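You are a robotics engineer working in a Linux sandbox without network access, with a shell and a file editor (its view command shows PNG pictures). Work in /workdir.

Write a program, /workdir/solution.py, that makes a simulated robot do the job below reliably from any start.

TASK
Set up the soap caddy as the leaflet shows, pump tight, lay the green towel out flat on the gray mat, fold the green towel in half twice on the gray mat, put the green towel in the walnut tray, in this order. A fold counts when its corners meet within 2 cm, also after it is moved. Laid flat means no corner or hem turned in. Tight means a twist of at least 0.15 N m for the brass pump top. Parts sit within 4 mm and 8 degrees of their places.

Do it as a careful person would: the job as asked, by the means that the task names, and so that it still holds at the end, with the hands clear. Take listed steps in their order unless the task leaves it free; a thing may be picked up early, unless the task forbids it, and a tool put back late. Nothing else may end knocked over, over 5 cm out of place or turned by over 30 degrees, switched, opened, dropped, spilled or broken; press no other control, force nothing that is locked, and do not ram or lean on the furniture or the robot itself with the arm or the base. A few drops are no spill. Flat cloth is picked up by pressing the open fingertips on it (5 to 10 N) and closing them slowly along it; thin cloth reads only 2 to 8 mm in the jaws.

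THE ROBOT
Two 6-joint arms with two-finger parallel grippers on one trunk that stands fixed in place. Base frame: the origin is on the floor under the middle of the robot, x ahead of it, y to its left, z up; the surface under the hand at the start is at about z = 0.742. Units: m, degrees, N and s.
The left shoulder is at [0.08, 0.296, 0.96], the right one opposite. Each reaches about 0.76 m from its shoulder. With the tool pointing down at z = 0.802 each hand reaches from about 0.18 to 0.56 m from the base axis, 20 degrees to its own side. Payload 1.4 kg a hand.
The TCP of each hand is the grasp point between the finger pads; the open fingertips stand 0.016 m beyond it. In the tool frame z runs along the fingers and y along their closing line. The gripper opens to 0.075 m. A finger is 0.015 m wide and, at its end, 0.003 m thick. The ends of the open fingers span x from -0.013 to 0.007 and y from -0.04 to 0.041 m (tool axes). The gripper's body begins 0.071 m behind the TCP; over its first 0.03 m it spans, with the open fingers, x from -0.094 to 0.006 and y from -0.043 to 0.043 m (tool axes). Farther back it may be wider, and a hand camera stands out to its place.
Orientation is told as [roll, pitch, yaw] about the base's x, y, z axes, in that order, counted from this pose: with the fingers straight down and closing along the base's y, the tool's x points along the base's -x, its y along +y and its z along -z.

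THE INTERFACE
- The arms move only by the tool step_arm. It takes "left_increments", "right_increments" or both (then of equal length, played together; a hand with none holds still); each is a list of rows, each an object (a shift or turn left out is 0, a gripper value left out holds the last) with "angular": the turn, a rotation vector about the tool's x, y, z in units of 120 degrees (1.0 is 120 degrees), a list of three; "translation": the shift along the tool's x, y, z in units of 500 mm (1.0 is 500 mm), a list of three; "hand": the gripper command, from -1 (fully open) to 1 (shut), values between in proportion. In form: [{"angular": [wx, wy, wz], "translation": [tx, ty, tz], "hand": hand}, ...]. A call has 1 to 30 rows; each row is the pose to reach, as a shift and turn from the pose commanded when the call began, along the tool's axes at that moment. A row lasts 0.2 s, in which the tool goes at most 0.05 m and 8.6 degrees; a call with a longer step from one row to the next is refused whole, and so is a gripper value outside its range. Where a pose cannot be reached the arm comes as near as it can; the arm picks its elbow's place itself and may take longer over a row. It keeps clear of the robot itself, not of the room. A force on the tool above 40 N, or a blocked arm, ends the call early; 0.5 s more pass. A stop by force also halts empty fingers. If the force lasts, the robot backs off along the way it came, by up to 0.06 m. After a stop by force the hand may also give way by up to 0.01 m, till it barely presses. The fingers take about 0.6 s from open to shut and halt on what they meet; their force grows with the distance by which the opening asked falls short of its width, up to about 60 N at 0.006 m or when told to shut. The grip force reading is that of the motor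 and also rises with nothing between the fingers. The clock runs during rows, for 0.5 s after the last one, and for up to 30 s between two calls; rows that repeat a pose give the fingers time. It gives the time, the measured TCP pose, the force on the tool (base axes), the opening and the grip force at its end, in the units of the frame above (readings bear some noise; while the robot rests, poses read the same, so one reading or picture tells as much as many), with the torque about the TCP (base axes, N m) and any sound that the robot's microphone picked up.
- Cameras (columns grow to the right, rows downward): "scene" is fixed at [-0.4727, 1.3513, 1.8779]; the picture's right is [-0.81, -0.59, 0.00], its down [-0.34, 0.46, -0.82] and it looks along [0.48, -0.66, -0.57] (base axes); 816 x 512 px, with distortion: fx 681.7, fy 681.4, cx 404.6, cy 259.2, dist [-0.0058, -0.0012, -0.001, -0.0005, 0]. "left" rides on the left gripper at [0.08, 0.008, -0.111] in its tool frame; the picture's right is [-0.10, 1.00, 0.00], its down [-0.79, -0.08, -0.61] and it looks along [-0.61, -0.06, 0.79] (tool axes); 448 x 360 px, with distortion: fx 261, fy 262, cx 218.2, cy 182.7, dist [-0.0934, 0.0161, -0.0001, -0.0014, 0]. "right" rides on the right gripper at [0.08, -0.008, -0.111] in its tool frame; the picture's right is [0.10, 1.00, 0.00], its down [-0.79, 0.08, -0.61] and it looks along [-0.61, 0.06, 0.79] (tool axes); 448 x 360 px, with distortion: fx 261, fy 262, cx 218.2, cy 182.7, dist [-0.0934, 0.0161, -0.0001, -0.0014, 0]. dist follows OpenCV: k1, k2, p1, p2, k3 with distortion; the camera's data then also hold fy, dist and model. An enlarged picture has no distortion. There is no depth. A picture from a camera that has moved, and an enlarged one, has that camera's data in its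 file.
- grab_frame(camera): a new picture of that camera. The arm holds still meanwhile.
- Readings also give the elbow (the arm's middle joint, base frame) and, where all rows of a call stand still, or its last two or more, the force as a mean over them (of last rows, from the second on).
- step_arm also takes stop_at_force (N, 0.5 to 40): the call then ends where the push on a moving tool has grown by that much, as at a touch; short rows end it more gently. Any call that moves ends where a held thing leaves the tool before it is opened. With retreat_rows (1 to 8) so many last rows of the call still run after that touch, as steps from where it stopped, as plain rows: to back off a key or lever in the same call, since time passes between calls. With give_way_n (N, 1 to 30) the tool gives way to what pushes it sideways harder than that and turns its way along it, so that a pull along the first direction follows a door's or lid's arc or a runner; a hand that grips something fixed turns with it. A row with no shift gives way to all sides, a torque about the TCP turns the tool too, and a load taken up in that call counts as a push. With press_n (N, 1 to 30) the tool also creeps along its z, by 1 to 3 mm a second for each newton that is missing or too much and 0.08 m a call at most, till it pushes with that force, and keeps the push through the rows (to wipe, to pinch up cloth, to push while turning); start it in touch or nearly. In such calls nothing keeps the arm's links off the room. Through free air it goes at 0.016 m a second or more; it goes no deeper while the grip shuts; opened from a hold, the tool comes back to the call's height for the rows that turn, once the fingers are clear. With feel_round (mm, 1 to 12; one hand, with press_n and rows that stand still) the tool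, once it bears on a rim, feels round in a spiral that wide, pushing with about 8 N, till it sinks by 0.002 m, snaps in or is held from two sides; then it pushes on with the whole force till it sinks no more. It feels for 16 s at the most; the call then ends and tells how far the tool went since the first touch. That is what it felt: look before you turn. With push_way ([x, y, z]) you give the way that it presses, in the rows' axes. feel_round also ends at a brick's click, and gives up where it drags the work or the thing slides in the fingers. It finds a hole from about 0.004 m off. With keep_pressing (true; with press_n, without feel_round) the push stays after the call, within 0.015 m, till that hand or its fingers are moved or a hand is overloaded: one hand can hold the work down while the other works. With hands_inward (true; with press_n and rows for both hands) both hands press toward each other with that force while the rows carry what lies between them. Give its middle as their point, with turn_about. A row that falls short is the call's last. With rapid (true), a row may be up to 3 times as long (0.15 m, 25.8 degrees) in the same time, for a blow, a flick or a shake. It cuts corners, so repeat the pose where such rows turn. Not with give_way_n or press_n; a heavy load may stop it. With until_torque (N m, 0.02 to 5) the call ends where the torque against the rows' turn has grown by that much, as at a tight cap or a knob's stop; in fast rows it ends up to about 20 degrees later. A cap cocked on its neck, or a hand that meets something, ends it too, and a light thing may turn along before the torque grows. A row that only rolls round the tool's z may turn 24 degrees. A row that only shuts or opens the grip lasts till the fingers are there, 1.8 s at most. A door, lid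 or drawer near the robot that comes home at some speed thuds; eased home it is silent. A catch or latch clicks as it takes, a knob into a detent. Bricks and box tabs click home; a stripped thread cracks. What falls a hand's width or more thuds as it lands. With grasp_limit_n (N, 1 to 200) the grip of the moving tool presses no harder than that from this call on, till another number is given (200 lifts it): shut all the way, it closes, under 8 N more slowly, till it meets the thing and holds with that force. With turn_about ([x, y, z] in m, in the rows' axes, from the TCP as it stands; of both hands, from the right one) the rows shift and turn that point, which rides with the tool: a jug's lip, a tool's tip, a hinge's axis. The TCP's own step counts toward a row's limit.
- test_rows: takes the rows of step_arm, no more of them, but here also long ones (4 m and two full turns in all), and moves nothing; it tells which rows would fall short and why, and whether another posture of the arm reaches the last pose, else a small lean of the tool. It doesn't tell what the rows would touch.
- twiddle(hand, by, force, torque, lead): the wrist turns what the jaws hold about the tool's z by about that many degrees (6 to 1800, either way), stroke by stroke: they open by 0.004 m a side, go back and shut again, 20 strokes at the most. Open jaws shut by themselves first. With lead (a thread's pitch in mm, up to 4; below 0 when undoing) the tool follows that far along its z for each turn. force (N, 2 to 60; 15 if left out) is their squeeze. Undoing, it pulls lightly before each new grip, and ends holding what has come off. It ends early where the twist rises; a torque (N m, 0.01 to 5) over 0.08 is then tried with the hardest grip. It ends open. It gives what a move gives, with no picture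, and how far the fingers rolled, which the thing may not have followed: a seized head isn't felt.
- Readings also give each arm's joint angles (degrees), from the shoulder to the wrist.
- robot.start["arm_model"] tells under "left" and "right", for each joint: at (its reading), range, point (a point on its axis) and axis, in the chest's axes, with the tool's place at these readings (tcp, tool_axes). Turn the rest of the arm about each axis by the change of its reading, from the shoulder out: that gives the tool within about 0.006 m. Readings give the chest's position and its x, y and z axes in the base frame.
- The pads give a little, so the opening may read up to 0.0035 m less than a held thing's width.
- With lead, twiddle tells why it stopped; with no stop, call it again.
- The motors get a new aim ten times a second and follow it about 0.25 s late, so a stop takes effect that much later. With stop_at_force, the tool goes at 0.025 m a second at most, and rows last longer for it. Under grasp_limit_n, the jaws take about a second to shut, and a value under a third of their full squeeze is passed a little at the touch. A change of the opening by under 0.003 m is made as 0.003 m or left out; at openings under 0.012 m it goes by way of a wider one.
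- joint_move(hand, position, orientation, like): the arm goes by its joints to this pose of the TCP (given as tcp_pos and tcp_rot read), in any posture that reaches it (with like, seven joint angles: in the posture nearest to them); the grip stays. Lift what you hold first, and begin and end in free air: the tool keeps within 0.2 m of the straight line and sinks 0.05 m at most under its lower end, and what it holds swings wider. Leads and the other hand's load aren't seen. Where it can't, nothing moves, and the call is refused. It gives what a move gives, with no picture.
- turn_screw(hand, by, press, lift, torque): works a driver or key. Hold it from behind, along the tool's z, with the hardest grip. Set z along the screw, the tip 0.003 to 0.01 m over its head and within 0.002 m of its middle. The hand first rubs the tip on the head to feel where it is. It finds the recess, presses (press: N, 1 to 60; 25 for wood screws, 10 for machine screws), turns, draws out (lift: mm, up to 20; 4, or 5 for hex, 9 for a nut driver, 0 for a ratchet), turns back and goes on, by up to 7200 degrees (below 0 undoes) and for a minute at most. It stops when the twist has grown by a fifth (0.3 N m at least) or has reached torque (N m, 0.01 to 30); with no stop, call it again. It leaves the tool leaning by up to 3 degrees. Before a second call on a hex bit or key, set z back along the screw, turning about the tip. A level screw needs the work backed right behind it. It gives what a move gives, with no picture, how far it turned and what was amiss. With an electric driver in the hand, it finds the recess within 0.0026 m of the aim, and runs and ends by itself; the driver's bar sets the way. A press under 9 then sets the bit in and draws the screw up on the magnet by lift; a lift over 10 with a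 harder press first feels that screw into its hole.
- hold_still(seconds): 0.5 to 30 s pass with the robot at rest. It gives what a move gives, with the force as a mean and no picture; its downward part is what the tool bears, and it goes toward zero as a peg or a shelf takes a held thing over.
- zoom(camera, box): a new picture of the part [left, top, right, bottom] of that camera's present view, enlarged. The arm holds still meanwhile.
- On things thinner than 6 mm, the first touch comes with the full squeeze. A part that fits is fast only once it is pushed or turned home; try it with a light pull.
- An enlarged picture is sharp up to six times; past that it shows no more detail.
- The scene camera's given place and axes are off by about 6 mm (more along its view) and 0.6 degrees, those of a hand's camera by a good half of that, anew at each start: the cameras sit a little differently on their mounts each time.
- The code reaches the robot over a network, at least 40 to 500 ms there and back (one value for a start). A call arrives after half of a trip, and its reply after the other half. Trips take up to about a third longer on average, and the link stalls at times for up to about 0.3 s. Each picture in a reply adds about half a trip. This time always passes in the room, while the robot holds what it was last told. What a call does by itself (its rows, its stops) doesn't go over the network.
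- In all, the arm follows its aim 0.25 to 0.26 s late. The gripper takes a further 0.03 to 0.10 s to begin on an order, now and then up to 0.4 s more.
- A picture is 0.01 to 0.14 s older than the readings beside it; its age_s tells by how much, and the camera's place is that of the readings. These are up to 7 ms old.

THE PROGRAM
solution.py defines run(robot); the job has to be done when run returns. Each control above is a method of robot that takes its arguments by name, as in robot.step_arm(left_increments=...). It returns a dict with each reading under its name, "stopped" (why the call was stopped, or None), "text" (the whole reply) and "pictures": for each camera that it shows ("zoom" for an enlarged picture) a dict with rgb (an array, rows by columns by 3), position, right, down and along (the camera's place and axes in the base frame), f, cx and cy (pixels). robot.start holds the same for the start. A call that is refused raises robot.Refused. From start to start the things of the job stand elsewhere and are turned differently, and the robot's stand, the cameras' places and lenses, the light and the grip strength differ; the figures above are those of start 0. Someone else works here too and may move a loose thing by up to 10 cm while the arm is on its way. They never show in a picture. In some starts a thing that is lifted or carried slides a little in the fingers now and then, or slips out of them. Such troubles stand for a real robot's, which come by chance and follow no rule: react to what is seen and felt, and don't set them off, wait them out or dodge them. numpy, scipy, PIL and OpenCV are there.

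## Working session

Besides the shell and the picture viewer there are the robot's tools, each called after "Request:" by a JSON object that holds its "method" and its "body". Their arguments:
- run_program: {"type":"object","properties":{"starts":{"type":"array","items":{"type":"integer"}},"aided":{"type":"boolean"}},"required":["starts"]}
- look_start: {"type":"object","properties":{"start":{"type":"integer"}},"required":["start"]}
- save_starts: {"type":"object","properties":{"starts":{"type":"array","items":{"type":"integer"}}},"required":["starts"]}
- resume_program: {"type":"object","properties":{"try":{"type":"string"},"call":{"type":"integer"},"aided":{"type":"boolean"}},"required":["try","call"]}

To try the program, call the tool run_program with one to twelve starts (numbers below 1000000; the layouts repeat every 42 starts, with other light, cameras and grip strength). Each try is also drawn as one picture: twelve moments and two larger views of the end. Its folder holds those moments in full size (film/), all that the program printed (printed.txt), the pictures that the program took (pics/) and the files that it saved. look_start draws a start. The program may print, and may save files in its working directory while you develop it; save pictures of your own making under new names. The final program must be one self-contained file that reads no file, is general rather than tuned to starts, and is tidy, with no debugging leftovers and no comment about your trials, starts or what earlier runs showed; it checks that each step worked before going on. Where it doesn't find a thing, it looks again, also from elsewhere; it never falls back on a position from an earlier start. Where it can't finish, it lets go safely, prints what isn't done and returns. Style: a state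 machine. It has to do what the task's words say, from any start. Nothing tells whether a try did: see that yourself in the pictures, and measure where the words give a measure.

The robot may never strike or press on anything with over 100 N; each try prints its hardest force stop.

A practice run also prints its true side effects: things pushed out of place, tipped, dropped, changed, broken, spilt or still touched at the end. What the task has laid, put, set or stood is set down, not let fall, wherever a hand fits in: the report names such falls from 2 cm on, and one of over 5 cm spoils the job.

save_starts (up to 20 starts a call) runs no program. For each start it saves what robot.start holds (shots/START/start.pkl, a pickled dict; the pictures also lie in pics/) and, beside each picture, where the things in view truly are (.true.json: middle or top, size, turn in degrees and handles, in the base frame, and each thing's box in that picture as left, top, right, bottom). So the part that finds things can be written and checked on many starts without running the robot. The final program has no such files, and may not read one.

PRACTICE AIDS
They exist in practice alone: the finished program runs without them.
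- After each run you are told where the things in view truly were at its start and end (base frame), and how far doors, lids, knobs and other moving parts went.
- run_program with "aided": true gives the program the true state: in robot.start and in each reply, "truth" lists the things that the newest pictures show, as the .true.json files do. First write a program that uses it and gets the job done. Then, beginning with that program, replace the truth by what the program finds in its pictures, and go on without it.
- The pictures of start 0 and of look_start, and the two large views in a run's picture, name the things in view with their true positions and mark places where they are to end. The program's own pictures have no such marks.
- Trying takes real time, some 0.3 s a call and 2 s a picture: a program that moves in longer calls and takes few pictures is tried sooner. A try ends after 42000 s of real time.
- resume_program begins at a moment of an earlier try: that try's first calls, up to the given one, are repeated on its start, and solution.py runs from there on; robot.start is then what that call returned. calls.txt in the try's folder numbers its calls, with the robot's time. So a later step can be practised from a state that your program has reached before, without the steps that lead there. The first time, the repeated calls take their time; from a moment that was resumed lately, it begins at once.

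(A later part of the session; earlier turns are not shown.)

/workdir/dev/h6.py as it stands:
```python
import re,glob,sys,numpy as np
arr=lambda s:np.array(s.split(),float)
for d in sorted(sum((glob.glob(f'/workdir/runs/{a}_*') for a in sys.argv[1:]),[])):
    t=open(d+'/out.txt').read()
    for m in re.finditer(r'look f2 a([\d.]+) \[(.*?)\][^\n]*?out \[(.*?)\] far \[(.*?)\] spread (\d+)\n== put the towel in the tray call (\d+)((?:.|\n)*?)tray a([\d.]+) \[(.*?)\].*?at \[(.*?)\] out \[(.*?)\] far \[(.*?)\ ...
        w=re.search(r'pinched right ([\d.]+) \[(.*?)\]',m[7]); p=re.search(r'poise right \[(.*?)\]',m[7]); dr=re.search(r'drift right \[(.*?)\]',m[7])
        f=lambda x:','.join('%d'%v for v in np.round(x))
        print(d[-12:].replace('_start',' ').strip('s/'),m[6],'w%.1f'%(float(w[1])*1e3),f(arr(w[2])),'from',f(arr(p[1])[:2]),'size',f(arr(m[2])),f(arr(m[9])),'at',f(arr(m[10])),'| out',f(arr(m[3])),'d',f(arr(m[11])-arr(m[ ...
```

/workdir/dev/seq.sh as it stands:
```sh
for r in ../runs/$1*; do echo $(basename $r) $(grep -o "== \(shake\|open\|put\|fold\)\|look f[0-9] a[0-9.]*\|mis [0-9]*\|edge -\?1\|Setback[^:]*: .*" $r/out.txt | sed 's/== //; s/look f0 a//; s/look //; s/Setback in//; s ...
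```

```bash
cd /workdir; ls dev; wc -l dev/src/*
```

```text
a.png
a_.py
b.png
build.py
c10.py
c11.py
c12.py
c4.py
c5.py
c6.pkl
c6.py
c6_2.pkl
c6_21.pkl
c7.py
c8.py
c9.py
cal1.py
cal2.py
cal3.py
cal_006_start0.pkl
col.py
cr.py
dry.py
e1.py
ed.py
f0.py
f0b.py
f0c.py
f1.py
f1b.py
f1c.py
f2.py
f3.py
f4.py
f5.py
final_067.py
fits.py
flat.py
fric.py
g1.py
g10.png
g10.py
g11.png
g11.py
g12.png
g12.py
g13.png
g13.py
g2.py
g3.py
g30.png
g31.png
g32.png
g33.png
g4.py
g5.py
g6.py
g7.py
g8.py
g9.py
geo.py
h1.py
h2.py
h3.py
h4.py
h5.py
h6.py
h7.py
held.py
lg.py
lib0.py
lq.py
mk.sh
mont.py
o1.py
o2.py
o3.py
o4.py
o5.py
o6.py
o7.py
o8.py
ov.py
pk.py
pk2.py
pl.py
pp.py
pv.py
rec.py
rect.py
replay.py
res.sh
rj.py
rv.py
seq.sh
sheet.py
sheet0.png
sheet12.png
sheet18.png
sheet6.png
sol.py
sol_024.py
src
src_052
src_053
src_056
src_057
src_058
src_059
src_060
src_063
src_064
src_066
src_067
src_077
stops.py
sv.py
t_a.py
t_b.py
t_c.py
t_caddy.py
t_cal.py
t_carry.py
t_f2.py
t_job.py
t_parts.py
t_settle.py
t_sweep.py
t_towel.py
t_twice.py
table.py
tc.py
tq.py
tq2.py
tr.py
tt.py
tv.py
tv1.py
tv2.py
tv3.py
tw.py
ty.py
v.sh
var.json
x.py
x2.py
zm.py
zq.py
zs.py
   236 dev/src/10_geometry.py
   246 dev/src/20_things.py
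   473 dev/src/30_vision.py
   316 dev/src/40_motion.py
   226 dev/src/50_scout.py
   380 dev/src/60_parts.py
   313 dev/src/70_cloth.py
   287 dev/src/80_towel.py
   191 dev/src/90_job.py
  2668 total
```

```bash
cd /workdir/dev; python h6.py 077; sh seq.sh 077 200
```

```text
077 328 920 w12.4 1,11,3 from 422,-56 size 178,141 178,141 at 6,-10 | out 0,4,4,-9 d 2,0,0,0 far d -1,0,-1,2 13 -> 14
077 329 729 w12.2 4,15,1 from 420,-65 size 183,141 180,138 at 4,-7 | out -1,3,6,-8 d 3,1,-1,-2 far d -1,-1,-1,4 14 -> 16
077 330 625 w11.5 4,11,1 from 422,-77 size 184,143 177,142 at 3,-6 | out 1,1,7,-9 d 4,0,-2,-2 far d -2,-1,0,3 16 -> 19
077 332 654 w11.2 0,10,-1 from 434,-61 size 178,143 180,142 at 6,15 | out -1,3,1,-4 d 6,4,-3,-6 far d -1,-1,1,2 10 -> 17
077 333 608 w11.9 0,15,0 from 421,6 size 182,136 176,132 at 7,5 | out -3,0,7,-4 d 2,1,-2,-1 far d -1,-1,1,3 11 -> 10
077 339 556 w12.1 1,11,-2 from 420,-50 size 179,137 175,140 at 9,9 | out -2,3,4,-6 d 8,-1,-2,-4 far d -3,0,0,4 10 -> 16
077 355 672 w12.6 1,15,1 from 423,3 size 180,136 177,135 at 11,-7 | out -3,3,7,-6 d 3,-1,-2,-1 far d -4,-1,1,3 13 -> 12
077 357 692 w12.6 0,9,0 from 431,-70 size 179,137 174,132 at 6,1 | out -3,3,3,-3 d 6,0,-2,-4 far d -2,-1,-1,5 14 -> 12
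077 358 713 w12.1 -1,11,0 from 423,-69 size 182,138 175,132 at 1,-4 | out -5,3,5,-2 d 3,0,-2,-2 far d 0,-1,-1,3 11 -> 7
077 361 841 w12.7 1,11,0 from 408,-50 size 180,138 183,136 at -2,-4 | out -1,1,7,-6 d 2,-1,-1,-2 far d 0,0,-2,3 13 -> 16
077 366 917 w12.3 8,14,3 from 403,4 size 184,138 185,139 at -8,-8 | out -2,1,8,-7 d 4,0,-2,-2 far d -1,-1,-1,3 15 -> 16
077 368 558 w12.7 -1,13,1 from 425,-62 size 184,141 179,135 at 6,-7 | out -3,3,7,-7 d 3,-1,-2,0 far d -2,0,0,2 14 -> 13
077_start328 0.27 m128 S 0.62 m86 O 0.96 m14 fold f1 a1.02 m6 fold f2 a1.02 m10 S 0.58 m85 O 0.97 m12 fold f1 a1.02 m8 S 0.51 m73 O 0.93 m23 F 0.97 m14 fold f1 a1.03 m5 fold f2 a1.00 m8 put m9
077_start329 0.26 m121 S 0.56 m86 O 0.94 m19 F 0.98 m12 fold f1 a1.05 m8 S 0.54 m97 O 0.96 m15 F 0.99 m9 fold f1 a1.03 m7 fold f2 a1.04 m7 put m7
077_start330 "the pump": a move lies beyond the left arm's reach 0.27 m109 S 0.48 m86 O 0.96 m14 fold f1 a1.05 m5 fold f2 a1.05 m7 put m8
077_start332 0.29 m114 S 0.51 m116 O "open the towel": the towel slipped or caught on something 0.44 m100 S 0.64 m80 O 0.96 m21 F 0.97 m11 fold f1 a1.00 m6 fold f2 a0.98 m10 put m9
077_start333 0.29 m120 S "S the towel out": the jaws missed the towel 0.37 m113 S 0.54 m84 O 0.93 m16 F 0.96 m13 fold f1 a1.04 m11 fold f2 a0.98 m8 put m7
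077_start339 0.31 m116 S 0.55 m87 O 0.96 m18 F 0.97 m12 fold f1 a1.04 m7 fold f2 a0.97 m7 put m9
077_start355 0.27 m128 S 0.44 m94 O 0.82 m36 B 0.95 m17 F 0.96 m12 fold f1 a1.03 m9 fold f2 a0.96 m8 put m7
077_start357 0.27 m126 S 0.46 m103 O 0.86 m56 F 0.86 m52 "lay the towel flat": the jaws missed the towel 0.87 m50 F 0.87 m54 B 0.89 m30 F 0.98 m11 fold f1 a1.01 m6 fold f2 a0.95 m10 put m9
077_start358 0.33 m112 S 0.56 m78 O 0.96 m15 fold f1 a1.02 m7 fold f2 a1.03 m9 S 0.57 m84 O 0.97 m15 F 0.99 m11 fold f1 a1.04 m6 fold f2 a0.99 m7 put m9
077_start361 0.27 m126 S 0.56 m82 O 0.84 m31 F 0.91 m23 B 0.88 m23 F 0.96 m15 fold f1 a1.03 m7 fold f2 a1.08 m9 S "S the towel out": the towel hangs in a lump 0.23 m135 S "S the towel out": the towel hangs in a lump 0.25 m136 S "S the towel out": the towel has moved 0.25 m137 S 0.42 m88 O 0.60 m81 S 0.50 m90 O 0.99 m9 fold f1 a1.03 m5 fold f2 a0.99 m7 put m8
077_start366 0.33 m120 S 0.55 m97 O 0.94 m21 F 0.98 m17 F 0.96 m19 B 0.86 m23 F 0.99 m8 fold f1 a1.03 m6 fold f2 a1.04 m8 S "S the towel out": the towel hangs in a lump 0.28 m123 S 0.42 m97 O 0.55 m101 S 0.62 m86 O 0.88 m39 F 0.86 m43 B 0.98 m13 fold f1 a1.02 m6 fold f2 a1.01 m8 put m6
077_start368 "the pump": the pump has slid in the jaws "set down": no clear way for the left arm 0.26 m134 S 0.50 m86 O 0.97 m12 fold f1 a1.05 m5 fold f2 a1.03 m7 put m7
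```

```bash
cd /workdir/dev; cat src/80_towel.py; cat src/90_job.py
```

```text
# ---------------------------------------------------------------- spreading, folding and stowing the towel

HANDY_REACH = 0.42
NEAREST_HEM = 0.222
CORNER_GAP = 0.0205
CARRYING_RESERVE = 0.002


class Laundry:
    """The steps with the towel. Paths are given as (ahead, left, up) from the middle of the working place."""

    def __init__(self, body, scout):
        self.body, self.scout, self.hands = body, scout, Hands(body)
        self.mat, self.tray = body.things['mat'], body.things['tray']
        self.both = (body.left, body.right)

    def centre(self):
        """Where the flat towel's middle is to lie: on the mat, as handy for the arms as that allows."""
        middle = on_mat(self.mat.pose[:3, 3])
        return middle + np.clip((HANDY_REACH * AHEAD - middle) * [0.35, 0.1, 0], -0.015, 0.022)

    def lies_well(self, patch):
        """Whether the towel is on the mat, and not too near the robot for upright hands."""
        return patch.overhang(self.mat.pose, MAT_SIZE) < 0.014 and patch.outline[:, 0].min() > NEAREST_HEM

    def is_in_tray(self, patch, margin):
        return self.tray.pose is not None and patch.overhang(self.tray.pose, TRAY_SIZE) < margin

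    def span(self):
        return norm(fingertips(self.body.left) - fingertips(self.body.right))

    def look(self, layers=1):
        """The towel on the mat, as both cameras show it."""
        crossing_first = sorted(self.both, key=lambda arm: arm.way * (fingertips(arm) - self.centre())[1])
        views = [self.hands.lookout(arm) for arm in crossing_first]
        patch = self.hands.patch(views, self.centre(), layers)
        if len(patch.unsure):
            views += [self.hands.lookout(arm, 20 * DEG) for arm in self.both]
            patch = self.hands.patch(views, self.centre(), layers)
        return patch

    def look_at(self, arm, place, layers):
        views = []
        for distance in (0.32, 0.3):
            self.body.aim(arm, on_mat(place, 0.02), distance, views, 25 * DEG)
            views.append(self.body.picture(arm))
        return self.hands.patch(views, place, layers)

    def locate(self, layers):
        """The towel wherever it lies: on the mat, else as the hand on its side of the table sees it."""
        patch = self.look(layers)
        if patch.area > 0.006 and abs(patch.middle[1] - self.centre()[1]) < 0.19:
            return patch
        for arm in self.both[::-1]:
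            self.hands.stand_by(self.body.other(arm))
            patch = self.hands.patch(self.scout.sweep(arm), self.centre() + [0.1, 0.3 * arm.way, 0], 4)
            if patch.area > 0.006:
                return self.look_at(arm, patch.middle, 4)
        raise Setback('the towel was not found')

    def lead_both(self, path, span, toe=None, pace=0.025):
        """Leads the hands abreast along a path of (ahead, up), turning them outward to the toe (degrees)."""
        points = self.centre() + np.insert(path, 1, 0, axis=1)
        yaws = None if toe is None else {arm: arm.way * toe * DEG for arm in self.both}
        self.hands.lead({arm: points + span / 2 * arm.way * LEFT for arm in self.both}, yaws, pace)

    def stretch(self, ahead, height, most, toe):
        """Brings the hands abreast and draws them apart until the cloth between them is taut."""
        self.lead_both([(ahead, height)], self.span(), toe)
        while self.span() < most - 0.02:
            before = self.span()
            self.lead_both([(ahead, height)], min(before + 0.045, most))
            print(' span', round(self.span() * 1e3), end='')  # DEV
            if self.span() < before + 0.015:
                break

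    def put_down(self):
        """Lowers what the hands hold of the towel onto the mat, away from the caddy and the tray."""
        places = {arm: fingertips(arm) - self.centre() for arm in self.both if not arm.opening and arm.width > EMPTY}
        for arm in [arm for arm, place in places.items() if place[2] < 0.04]:
            self.hands.let_go([arm], 0.06)
            self.hands.stand_by(arm)
            del places[arm]
        if places:
            most = np.array([0.1, 0.17 if len(places) == 2 else 0.08, 0.035])
            self.hands.lead({arm: [self.centre() + np.clip(place, -most, most)] for arm, place in places.items()})
            self.hands.let_go(places, OPEN)

    def take_heap(self, patch, top_end):
        """Pinches the towel as it lies and gives the arm that holds it.

        It takes the top layers near an end (1 left, -1 right), or else (0) a tip or an edge that is easy to get at.
        """
        hands, random, aside = self.hands, self.body.random, patch.middle[1] - self.centre()[1]
        arm = self.body.left if (patch.middle[1] if abs(aside) < 0.15 else aside) > 0 else self.body.right
        hands.stand_by(self.body.other(arm))
        if top_end:
            spot = on_mat(patch.end(top_end) - 0.03 * top_end * patch.along, 0.02)
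            hands.pinch({arm: hands.poise(arm, spot, bearing(patch.along) + np.arange(4) * np.pi / 2, 0.05)})
            return arm
        tips = patch.sharp_corners() + [patch.corner(-heading(arm.outward(patch.middle) + random.normal() / 2))]
        costs = [hands.approaches(arm, *corner_pinch(tip))[1].min() + 0.4 * rank + 1.2 * random.random()
                 for rank, tip in enumerate(tips)]
        costs[-1] += 1
        print('tips', np.array(costs))  # DEV
        hands.pinch({arm: hands.poise_at_corner(arm, tips[np.argmin(costs)])})
        return arm

    def trail(self, arm):
        """Lets the towel hang from one hand, then lays it out toward that hand's side, its lowest corner trailing."""
        hands, side, here = self.hands, arm.way * LEFT, on_mat(fingertips(arm))
        middle = self.centre() + [-0.04, 0.01 if arm.way > 0 else -0.06, 0]
        inward = unit(middle - here)
        lift = [here + 0.04 * inward + 0.2 * UP, here + 0.12 * inward + 0.34 * UP, middle - 0.18 * side + 0.4 * UP]
        hands.lead({arm: lift}, {arm: -50 * arm.way * DEG})
        arc = [middle + out * side + up * UP for out, up in ((-0.12, 0.36), (0.04, 0.24), (0.18, 0.1))]
        hands.lead({arm: arc}, {arm: -70 * arm.way * DEG})

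    def take_tail(self, arm):
        """Pinches the tip that trails on this hand's side while the other hand holds the towel."""
        for last in (False, True):
            tail = self.hands.patch([self.hands.lookout(arm)], self.centre()).corner(arm.way * LEFT)
            if norm(tail[0] - fingertips(self.body.other(arm))) < 0.19:
                raise Setback('the towel hangs in a lump')
            try:
                return self.hands.pinch({arm: self.hands.poise_at_corner(arm, tail)})
            except Setback:
                if last:
                    raise
                self.hands.let_go([arm])

    def shake_out(self, patch, top_end):
        """Passes the towel from hand to hand until they hold opposite corners, and lays it down doubled."""
        arm = self.take_heap(patch, top_end)
        for passes_left in range(6, -1, -1):
            self.trail(arm)
            self.take_tail(self.body.other(arm))
            note(self, 'trail %s %.3f' % (arm.side, self.span()))  # DEV
            self.stretch(-0.03, 0.1, 0.43, -35)
            note(self, 'stretched %.3f' % self.span())  # DEV
            if self.span() > 0.39 or not passes_left:
                break
            self.lead_both([(-0.03, 0.035)], self.span() - 0.01)
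            self.hands.let_go([arm])
            self.hands.stand_by(arm)
            arm = self.body.other(arm)
        span = self.span() - 0.006
        self.lead_both([(0, 0.24), (0.14, 0.24)], span, -50)
        note(self, 'diagonal %.3f' % self.span(), 1)  # DEV
        arc = [(0.13, 0.215), (0.07, 0.19), (0, 0.15), (-0.07, 0.08), (-0.11, 0.02), (-0.115, 0.006)]
        self.lead_both(arc, span, -70)
        self.hands.let_go(self.both)

    def lay_out(self, edge, way):
        """Lifts the towel by the corners of a long edge and lays it down in a shallow arc, ahead (1) or back (-1)."""
        hands, normal = self.hands, np.cross(edge[0][0] - edge[1][0], UP)
        hands.pinch({arm: hands.poise_at_corner(arm, corner, bearing(normal) + arm.way * way * 35 * DEG)
                     for arm, corner in zip(self.both, edge)})
        note(self, 'edge %d' % way)  # DEV
        hands.lead({arm: [fingertips(arm) + 0.08 * UP] for arm in self.both})
        self.stretch(0, 0.25, 0.34, 20 * way)
        span = self.span() - 0.003
        self.lead_both([(-0.14 * way, 0.25)], span)
        note(self, 'hang %.3f' % self.span(), 1)  # DEV
        arc = np.array([(-0.135, 0.22), (-0.07, 0.19), (0, 0.135), (0.06, 0.07), (0.1, 0.02), (0.115, 0.003)])
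        self.lead_both(arc * [way, 1], span, 35 * way)
        hands.let_go(self.both)

    def seen_corners(self, arm, patch, end, sides, moved, layers):
        """Corners at one end of the towel, which has moved about so far, as this hand's camera shows them."""
        seen = self.hands.patch([self.body.picture(arm)], patch.end(end) + moved, layers, 0.2)
        return [seen.corner(end * patch.along + side * patch.across, patch.square_corner(end, side) + moved)[0]
                for side in sides]

    def corners_meet(self, arm, patch, end, corner, layers, reserve=CARRYING_RESERVE):
        """Whether the layers meet at the place of the far corner at one end, as seen from straight above."""
        place, ways = on_mat(corner, 0.005 * layers), (end * patch.along, patch.across)
        self.body.aim(arm, place, 0.21, insistence=15)
        view = self.body.picture(arm, place - 0.012 * sum(ways), 0.11)
        outer, upper = layer_corners(view, place, ways)
        peek(self, view, corner, ways, layers, outer, upper)  # DEV
        return max(norm(outer), norm(outer - upper)) < CORNER_GAP - reserve

    def fold_lengthwise(self, patch):
        """Lays the near edge on the far one with both hands, drawing the towel closer; tells whether it meets.

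        The hands stop short by the hem that they hold, which unrolls as they open and go on. The upper
        layer goes a little to the left, as the inside of the second fold will push its right end out again.
        """
        hands, ahead, poses = Hands(self.body, 25), patch.across, {}
        for arm in self.both:
            tip, outward = patch.square_corner(arm.way, -1), arm.way * patch.along
            pose = hands.poise(arm, on_mat(tip + 0.012 * ahead - 0.02 * outward), [bearing(-outward)], 0.04)
            poses[arm] = shift(hands.drift(arm, tip, outward - ahead)) @ pose
        hands.pinch(poses)
        note(self, 'pinched')  # DEV

        def lead(origins, path):
            hands.lead({arm: [on_mat(origins[arm] + forth * ahead, up) for forth, up in path] for arm in self.both},
                       pace=0.013)

        draw = np.clip(patch.middle[0] + 0.065 - HANDY_REACH, 0, 0.125)
        aside = {arm: between(poses[arm], arm.pose())[0] @ patch.along - 0.018 * arm.way + 0.007 for arm in self.both}
        lead({arm: fingertips(arm) for arm in self.both}, [(-draw, 0.03), (0.033 - draw, 0.055), (0.113 - draw, 0.09)])
        corners = {arm: self.seen_corners(arm, patch, arm.way, [1], -(draw + 0.01) * ahead, 1)[0] for arm in self.both}
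        goals = {arm: corners[arm] - (0.036 - 0.003 * arm.way) * ahead + aside[arm] * patch.along for arm in self.both}
        note(self, 'apex')  # DEV
        lead(goals, [(-0.035, 0.065), (-0.015, 0.045), (0, 0.03)])
        lead(goals, [(0, 0.02)])
        note(self, 'over')  # DEV
        self.body.set_jaws(self.both, 0.03, wait=3)
        lead(goals, [(0.025, 0.022), (0.02, 0.08)])
        return all(self.corners_meet(arm, patch, arm.way, corners[arm], 2) for arm in self.both)

    def poise_at_end(self, hands, arm, patch, bite, opening, layers, lean=0.0):
        """Gives the pose to pinch the middle of the folded towel's right end, one finger coming down beside it."""
        mark = patch.end(-1)
        pose = hands.poise(arm, on_mat(mark + bite * patch.along), [bearing(patch.across)], opening, -lean)
        return shift(hands.drift(arm, mark, -patch.along, layers) @ patch.along * patch.along) @ pose

    def fold_across(self, patch):
        """Lays the right end on the left one, drawing the towel toward the right arm; tells whether it meets.

        The ends are lined up by the crease, which lies flatter than the open corners and so shows more truly.
        At full stretch the hand has to tilt, which throws the hem ahead.
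        """
        hands, arm = Hands(self.body, 10), self.body.right

        def lead(near, far, path):
            throw = 0.18 * np.clip(near[1] - 0.105, 0, 0.06)
            origin = near + (far - near) @ patch.along / 2 * patch.along + (from_crease - throw) * patch.across
            hands.lead({arm: [on_mat(origin + forth * patch.along, up) for forth, up in path]}, pace=0.015)

        hands.stand_by(self.body.left)
        pose = self.poise_at_end(hands, arm, patch, 0.012, 0.055, 2, 5 * DEG)
        self.body.glide(arm, shift(-0.02 * patch.across) @ arm.pose())
        near, far = self.seen_corners(arm, patch, -1, (-1, 1), 0, 2)
        hands.pinch({arm: pose})
        from_crease = (fingertips(arm) - near) @ patch.across - 0.002
        note(self, 'pinched %.1f' % (from_crease * 1e3))  # DEV
        draw = max(patch.end(1)[1] - max(self.mat.pose[1, 3], 0.09), 0)
        lead(near, far, [(0.01 - draw / 3, 0.04), (0.04 - draw, 0.1), (0.12 - draw, 0.12), (0.18 - draw, 0.135),
                         (0.25 - draw, 0.095)])
        near, far = self.seen_corners(arm, patch, 1, (-1, 1), -draw * patch.along, 2)
        note(self, 'near')  # DEV
        lead(near, far, [(-0.0445, 0.045)])
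        lead(near, far, [(-0.0425, 0.032)])
        note(self, 'over')  # DEV
        hands.let_go([arm], 0.04)
        hands.stand_by(self.body.right)
        return self.corners_meet(self.body.left, patch, 1, far - 0.008 * patch.along, 4)

    def look_in_tray(self):
        """Finds the tray anew, and gives what shows of the towel in and around it."""
        arm = self.body.right
        if self.tray.pose is None:
            self.scout.search(arm, self.tray, [])
        patch = self.look_at(arm, self.tray.centre(), 4)
        if not self.scout.confirm(patch.views[-1:], self.tray):
            self.scout.search(arm, self.tray, patch.views)
        return patch

    def stow(self, patch):
        """Draws the folded towel into the tray by its closed end, which keeps its layers in line.

        They would slide if it hung free or scraped hard over the rim, so it is only half lifted, a little more there.
        """
        hands, arm = self.hands, self.body.right
        hands.stand_by(self.body.left)
        self.look_in_tray()
        pose = self.poise_at_end(hands, arm, patch, 0.025, OPEN, 4, 14 * DEG)
        hands.pinch({arm: pose})
        note(self, 'pinched')  # DEV
        swing = wrap(bearing(self.tray.pose[:3, 1]) - bearing(patch.along), np.pi)
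        middle = on_mat(patch.middle + between(pose, arm.pose())[0] - 0.015 * patch.along)
        move = shift(self.tray.pose[:3, 3] + 0.006 * UP) @ turn('z', swing) @ shift(-middle)

        def stops(*path):
            return [shift(back * patch.along + up * UP) @ arm.pose() for back, up in path]

        leaving, landing = stops((0, 0), (0, 0.03), (-0.02, 0.06)), move @ stops((0.01, 0.025), (0.01, 0.004))
        crossing = move @ stops((0.15, 0.06), (0.09, 0.08), (0.05, 0.08), (0.025, 0.05))
        for part in ([*leaving, *crossing[crossing[:, 1, 3] < leaving[-1][1, 3]], landing[0]], landing):
            hands.carry({arm: np.vstack([line(a, b, 0.004, 2 * DEG) for a, b in zip(part, part[1:])])}, 0.008)
        hands.let_go([arm], 0.06)


# ---------------------------------------------------------------- the job

class Job:
    """The state machine. Each state does its step, checks it, and gives the next state.

    The steps with the towel are checked by the state that looks at it. A setback leads through the
    states that free the hands back to the step, or to the one that it builds on, a limited number of times.
    """
    LOOK = 'look at the towel'
    GOALS = ('bottle in its pocket', 'pump on and tight', 'candle in its pocket', 'dish in its pocket',
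             'soap in the dish', 'towel flat on the mat', 'first fold', 'second fold', 'towel neatly in the tray')
    BASES = {'seat the pump': 'seat the bottle', 'tighten the pump': 'seat the bottle',
             'seat the soap': 'seat the dish'}
    TRIES, TOWEL_TRIES = 7, 50

    def __init__(self, robot):
        self.body = Body(robot)
        self.scout = Scout(self.body)
        self.fitter = Fitter(self.body, self.scout)
        self.laundry = Laundry(self.body, self.scout)
        self.reached, self.resume = 0, None
        self.towel, self.is_askew, self.lays = None, False, []
        self.folds = self.carries = self.shakes = 0
        self.repeated_states = {
            'find the things': self.find_things,
            'seat the bottle': lambda: self.seat('bottle', 1, 'seat the pump'),
            'seat the pump': lambda: self.seat('pump', 1, 'tighten the pump'),
            'tighten the pump': self.tighten_pump,
            'seat the candle': lambda: self.seat('candle', 3, 'seat the dish'),
            'seat the dish': lambda: self.seat('dish', 4, 'seat the soap'),
            'seat the soap': lambda: self.seat('soap', 4, 'check the caddy'),
            'check the caddy': self.check_caddy,
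            'find the tray': self.find_tray,
            'check the tray': self.check_tray,
        }
        self.towel_states = {
            self.LOOK: self.look_at_towel,
            'shake the towel out': self.shake_out,
            'open the towel': self.open_out,
            'lay the towel flat': self.lay_flat,
            'fold the towel': self.fold,
            'put the towel in the tray': self.stow,
        }
        self.hand_states = {'set down': self.set_down, 'let go': self.let_go, 'withdraw': self.withdraw}

    def find_things(self):
        self.scout.survey_left()
        return 'seat the bottle'

    def seat(self, name, reached, following):
        if name == 'bottle':
            self.fitter.clear_the_way()
        self.fitter.place(name)
        self.reached = reached
        return following

    def tighten_pump(self):
        if not self.fitter.tighten():
            return 'seat the bottle'
        self.reached = 2
        return 'seat the candle'

    def check_caddy(self):
        """Looks whether all parts still sit in their places; goes back to the first that does not."""
        doubtful = self.scout.doubtful_parts(self.body.left)
        for name in [name for name in SEATS if name in doubtful]:
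            if not self.fitter.is_seated(name):
                self.reached = list(SEATS).index(name)
                return f'seat the {name}'
        self.reached = 5
        return 'find the tray'

    def find_tray(self):
        self.scout.survey_right()
        return self.LOOK

    def look_at_towel(self):
        """Checks the last step with the towel and chooses the one that it needs next.

        It is not pulled out of the tray again, as the light tray would come along.
        """
        towel = self.towel = self.laundry.locate(2 ** self.folds)
        note(self.laundry, 'look f%d a%.2f %s mis %.0f over %.0f c%d' % (self.folds, towel.share(self.folds), (towel.size * 1e3).round(), towel.misfit(self.folds) * 1e3, towel.overhang(self.laundry.mat.pose, MAT_SIZE) * 1e3, towel.creases(self.folds)), 2)  # DEV
        in_place = self.carries < 3 if self.carries else self.laundry.lies_well(towel)
        if towel.is_neat(self.folds) and in_place and not self.is_askew:
            self.reached = 6 + self.folds
            return 'fold the towel' if self.folds < 2 else 'put the towel in the tray'
        if self.carries and self.laundry.is_in_tray(towel, 0.05):
            return 'withdraw'
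        self.reached = 5
        if not self.folds and towel.share() > 0.68 and self.lays.count('ahead') < 4:
            return 'lay the towel flat'
        if not self.folds and towel.share() > 0.4 and np.ptp(towel.outline[:, 1]) > 0.36 and not self.lays:
            return 'open the towel'
        return 'shake the towel out'

    def shake_out(self):
        """Starts over with the towel. A packet is opened by its top layers, and so is a lump at every other try."""
        top_end = (1 if self.folds else (0, 1, 0, -1)[self.shakes % 4]) if self.towel.share() < 0.35 else 0
        self.is_askew, self.lays, self.folds, self.carries, self.shakes = False, [], 0, 0, self.shakes + 1
        self.laundry.shake_out(self.towel, top_end)
        self.shakes = 0
        return self.LOOK

    def open_out(self):
        self.lays.append('open')
        self.laundry.lay_out(self.towel.upper_edge(), 1)
        return self.LOOK

    def lay_flat(self):
        """Lays the towel anew by its far edge; where that edge needs to hang free, once by the near one."""
        far, near = (norm(left[0] - right[0]) for left, right in map(self.towel.edge, (1, -1)))
        patience = 2 if self.towel.share() > 0.955 else 1
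        is_stuck = far < min(near - 0.015, 0.325) or self.lays[-patience:] == ['ahead'] * patience
        way = -1 if is_stuck and self.lays[-1:] != ['back'] else 1
        self.lays.append('ahead' if way > 0 else 'back')
        self.laundry.lay_out(self.towel.edge(way), way)
        return self.LOOK

    def fold(self):
        self.is_askew = not (self.laundry.fold_across if self.folds else self.laundry.fold_lengthwise)(self.towel)
        self.folds += 1
        return self.LOOK

    def stow(self):
        self.carries += 1
        self.laundry.stow(self.towel)
        return 'check the tray'

    def check_tray(self):
        towel = self.laundry.look_in_tray()
        note(self.laundry, 'tray a%.2f %s mis %.0f over %.0f at %s' % (towel.share(2), (towel.size * 1e3).round(), towel.misfit(2) * 1e3, towel.overhang(self.laundry.tray.pose, TRAY_SIZE) * 1e3, ((towel.middle - self.laundry.tray.centre())[:2] * 1e3).round()), 2)  # DEV
        if not (towel.is_neat(2) and self.laundry.is_in_tray(towel, 0.008)):
            return self.LOOK
        if self.laundry.corners_meet(self.body.right, towel, 1, towel.square_corner(1, 1), 4, reserve=0):
            self.reached = len(self.GOALS)
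        return 'withdraw'

    def set_down(self):
        """Puts down on the mat what the hands still hold."""
        body = self.body
        if self.towel:
            self.laundry.put_down()
        elif body.left.held and body.left.width > 0.012:
            body.rise(body.left)
            self.fitter.set_aside()
        return 'let go'

    def let_go(self):
        """Opens the jaws and lifts them clear; a part that they still hold is let straight down first."""
        body = self.body
        for arm in (body.left, body.right):
            if arm.held and arm.width > 0.012:
                body.glide(arm, raised(arm.pose(), TABLE - arm.held.foot()), pace=0.005, stop_at_force=12)
            if arm.held:
                arm.held.pose, arm.held = None, None
            if not arm.opening:
                body.set_jaws([arm], min(OPEN, arm.width + 0.012))
            if arm.pose()[2, 3] < TABLE + 0.15:
                body.rise(arm, 0.08)
        return self.resume

    def withdraw(self):
        for arm in (self.body.right, self.body.left):
            self.body.park(arm)

    def after_setback(self, state):
        if state in self.hand_states:
            return {'set down': 'let go', 'let go': self.resume, 'withdraw': None}[state]
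        self.resume = self.BASES.get(state, state) if state in self.repeated_states else self.LOOK
        return 'set down'

    def run(self, state='find the things'):
        states, tries = {**self.repeated_states, **self.towel_states, **self.hand_states}, Counter()
        while state:
            tries[state] += state not in self.hand_states
            if tries[state] > (self.TRIES if state in self.repeated_states else self.TOWEL_TRIES):
                state = 'withdraw'
            try:
                checkpoint(self.body, state, lays=self.lays, folds=self.folds)  # DEV
                state = states[state]()
            except Exception as trouble:
                if not isinstance(trouble, Setback): print('!! CRASH', traceback.format_exc())  # DEV
                print(f'Setback in "{state}": {trouble}')
                state = self.after_setback(state)
        missing = self.GOALS[self.reached:]
        print('Not done: ' + ', '.join(missing) if missing else 'All done')


def run(robot):
    Job(robot).run()
```

```bash
cd /workdir/dev; cat h6.py; cat build.py; cat res.sh
```

```text
import re,glob,sys,numpy as np
arr=lambda s:np.array(s.split(),float)
for d in sorted(sum((glob.glob(f'/workdir/runs/{a}_*') for a in sys.argv[1:]),[])):
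    t=open(d+'/out.txt').read()
    for m in re.finditer(r'look f2 a([\d.]+) \[(.*?)\][^\n]*?out \[(.*?)\] far \[(.*?)\] spread (\d+)\n== put the towel in the tray call (\d+)((?:.|\n)*?)tray a([\d.]+) \[(.*?)\].*?at \[(.*?)\] out \[(.*?)\] far \[(.*?)\] spread (\d+)',t):
        w=re.search(r'pinched right ([\d.]+) \[(.*?)\]',m[7]); p=re.search(r'poise right \[(.*?)\]',m[7]); dr=re.search(r'drift right \[(.*?)\]',m[7])
        f=lambda x:','.join('%d'%v for v in np.round(x))
        print(d[-12:].replace('_start',' ').strip('s/'),m[6],'w%.1f'%(float(w[1])*1e3),f(arr(w[2])),'from',f(arr(p[1])[:2]),'size',f(arr(m[2])),f(arr(m[9])),'at',f(arr(m[10])),'| out',f(arr(m[3])),'d',f(arr(m[11])-arr(m[3])),'far d',f(arr(m[12])-arr(m[4])),m[5],'->',m[13])
import glob,sys
# build.py [dev_tail.py] : concatenates the modules (and the recorder with a dev entry point)
s=''.join(open(f).read() for f in sorted(glob.glob('/workdir/dev/src/*.py')))
open('/workdir/dev/sol.py','w').write(s)
if len(sys.argv)>1 and sys.argv[1]!='lib':
    if sys.argv[1]=='final': s=''.join(l for l in s.splitlines(True) if not l.rstrip().endswith('# DEV'))
    else: s+=open('/workdir/dev/rec.py').read()+open(sys.argv[1]).read()
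    open('/workdir/solution.py','w').write(s.rstrip()+'\n')
for r in ../runs/$1*; do echo ${r##*start} $(grep -h "look f[12]\|!! [0-9]* tray\|peek" $r/out.txt | sed "s/.*!! [0-9]* //; s/look //; s/peek/p/; s/ a[0-9.]* \[.*\] mis / m/; s/ over / o/; s/ c0//; s/\. /,/g; s/\.\]/]/g; s/ //g; s/out//; s/far//; s/spread/=/; s/at\[/@[/"); done
```

```bash
cd /workdir/dev; cat > h8.py <<'E'
import re,glob,sys,numpy as np
arr=lambda s:np.array(s.split(),float)
f=lambda x:' '.join('%4d'%v for v in np.round(x))
for tag,pat in (('f1',r'look f1 a[\d.]+ [^\n]*?out \[(.*?)\] far \[(.*?)\] spread (\d+)'),('f2',r'look f2 a[\d.]+ [^\n]*?out \[(.*?)\] far \[(.*?)\] spread (\d+)'),('tray',r'tray a[\d.]+ [^\n]*?out \[(.*?)\] far \[(.*?)\] spread (\d+)')):
    R=[]
    for d in sorted(sum((glob.glob(f'/workdir/runs/{a}_*') for a in sys.argv[1:]),[])):
        try:t=open(d+'/out.txt').read()
        except: continue
        for m in re.finditer(pat,t):
            o,fa=arr(m[1]),arr(m[2])
            if tag!='f1': print(tag,d[-12:],f(o),'|',f(fa),m[3])
            if int(m[3])<30: R.append(np.r_[o,fa])
    if R:
        R=np.array(R);print(tag,len(R),'mean',R.mean(0).round(1),'sd',R.std(0).round(1))
E
python h8.py 066 077; grep -h "look f1" ../runs/077_start328/out.txt
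```

```text
f2 066_start296    4    2    8  -14 |    0    3    3   -6 23
f2 066_start296   -1    3    2   -4 |    3    3   -2   -4 11
f2 066_start297   -5   -1   10   -4 |   -3   -4    3    3 17
f2 066_start300   -5   -2   10   -2 |   -1   -1    1    1 15
f2 066_start302   -5    2    4   -1 |    7    3   -2   -8 15
f2 066_start303   -6    1    8   -3 |    3    2   -1   -3 15
f2 066_start304   -7    2    4    2 |    1    1    3   -5 11
f2 066_start305   -5    1    8   -4 |    4    1   -1   -4 13
f2 066_start306   -3    1    8   -7 |   -2   -5    5    2 16
f2 066_start309   -5    3    3   -1 |    4    5   -2   -7 12
f2 066_start310    5    6    6  -18 |   -6   -3   -1    9 27
f2 066_start310    0    4    2   -5 |    1    1    0   -2 9
f2 066_start312   -4    1    5   -2 |    5    6   -4   -7 14
f2 066_start313   -3    1    7   -5 |    2    2   -3   -1 12
f2 077_start328    5   10    3  -18 |    1    0   -3    3 28
f2 077_start328    0    4    4   -9 |   -1   -2    1    2 13
f2 077_start329   -1    3    6   -8 |   -2   -1    2    1 14
f2 077_start330    1    1    7   -9 |   -2    0    0    2 16
f2 077_start332   -1    3    1   -4 |    1    2    0   -4 10
f2 077_start333   -3    0    7   -4 |    2    3   -2   -4 11
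f2 077_start339   -2    3    4   -6 |    2   -3    1    0 10
f2 077_start355   -3    3    7   -6 |    3    3   -3   -2 13
f2 077_start357   -3    3    3   -3 |    5    4   -2   -8 14
f2 077_start358   -2    3   11  -11 |   -1   -1    1    1 22
f2 077_start358   -5    3    5   -2 |    3    2   -1   -5 11
f2 077_start361   -7   -2   13   -3 |   -5   -5    7    3 23
f2 077_start361   -1    1    7   -6 |    1    2   -3   -1 13
f2 077_start366   -6   -2   11   -3 |    3    3   -3   -4 18
f2 077_start366   -2    1    8   -7 |   -2    5   -1   -2 15
f2 077_start368   -3    3    7   -7 |   -1   -2    1    2 14
f2 30 mean [-2.4  2.   6.3 -5.8  0.8  0.8 -0.2 -1.6] sd [3.1 2.4 2.9 4.5 3.  2.9 2.5 3.9]
tray 066_start296    2    4    1   -7 |    3    4   -4   -3 13
tray 066_start297   -6   -3   11   -3 |   -3   -4    3    5 18
tray 066_start300   -6   -3   10    0 |    0   -1    0    1 16
tray 066_start302   -1    3    3   -6 |    4    1   -2   -3 9
tray 066_start303   -3    1    5   -3 |    3    1   -2   -2 10
tray 066_start304   -3    0    2    1 |    1    1    2   -5 7
tray 066_start305    2    1    4   -7 |    2    1   -1   -1 11
tray 066_start306    0    1    6   -7 |   -2   -5    3    4 13
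tray 066_start309   -2    2    4   -4 |    4    3   -3   -5 10
tray 066_start310    2    4    2   -7 |    0    0    0    0 11
tray 066_start312   -2    0    6   -5 |    4    5   -5   -4 11
tray 066_start313    0    0    6   -6 |    0    2   -2    0 12
tray 077_start328    2    4    4   -9 |   -2   -2    0    4 14
tray 077_start329    2    4    5  -10 |   -3   -2    1    5 16
tray 077_start330    5    1    5  -11 |   -4   -1    0    5 19
tray 077_start332    5    7   -2  -10 |    0    1    1   -2 17
tray 077_start333   -1    1    5   -5 |    1    2   -1   -1 10
tray 077_start339    6    2    2  -10 |   -1   -3    1    4 16
tray 077_start355    0    2    5   -7 |   -1    2   -2    1 12
tray 077_start357    3    3    1   -7 |    3    3   -3   -3 12
tray 077_start358   -2    3    3   -4 |    3    1   -2   -2 7
tray 077_start361    1    0    6   -8 |    1    2   -5    2 16
tray 077_start366    2    1    6   -9 |   -3    4   -2    1 16
tray 077_start368    0    2    5   -7 |   -3   -2    1    4 13
tray 24 mean [ 0.2  1.7  4.4 -6.3  0.3  0.5 -0.9  0.2] sd [3.  2.2 2.7 3.  2.5 2.5 2.2 3.2]
!! 614 look f1 a1.02 [365. 136.] mis 6 over -12 c0 [[-1, 5], [-1, 9]]
!! 792 look f1 a1.02 [366. 140.] mis 8 over -17 c0 [[-2, 7], [11, 14]]
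!! 899 look f1 a1.03 [364. 136.] mis 5 over -14 c0 [[-1, 4], [-2, 9]]
```

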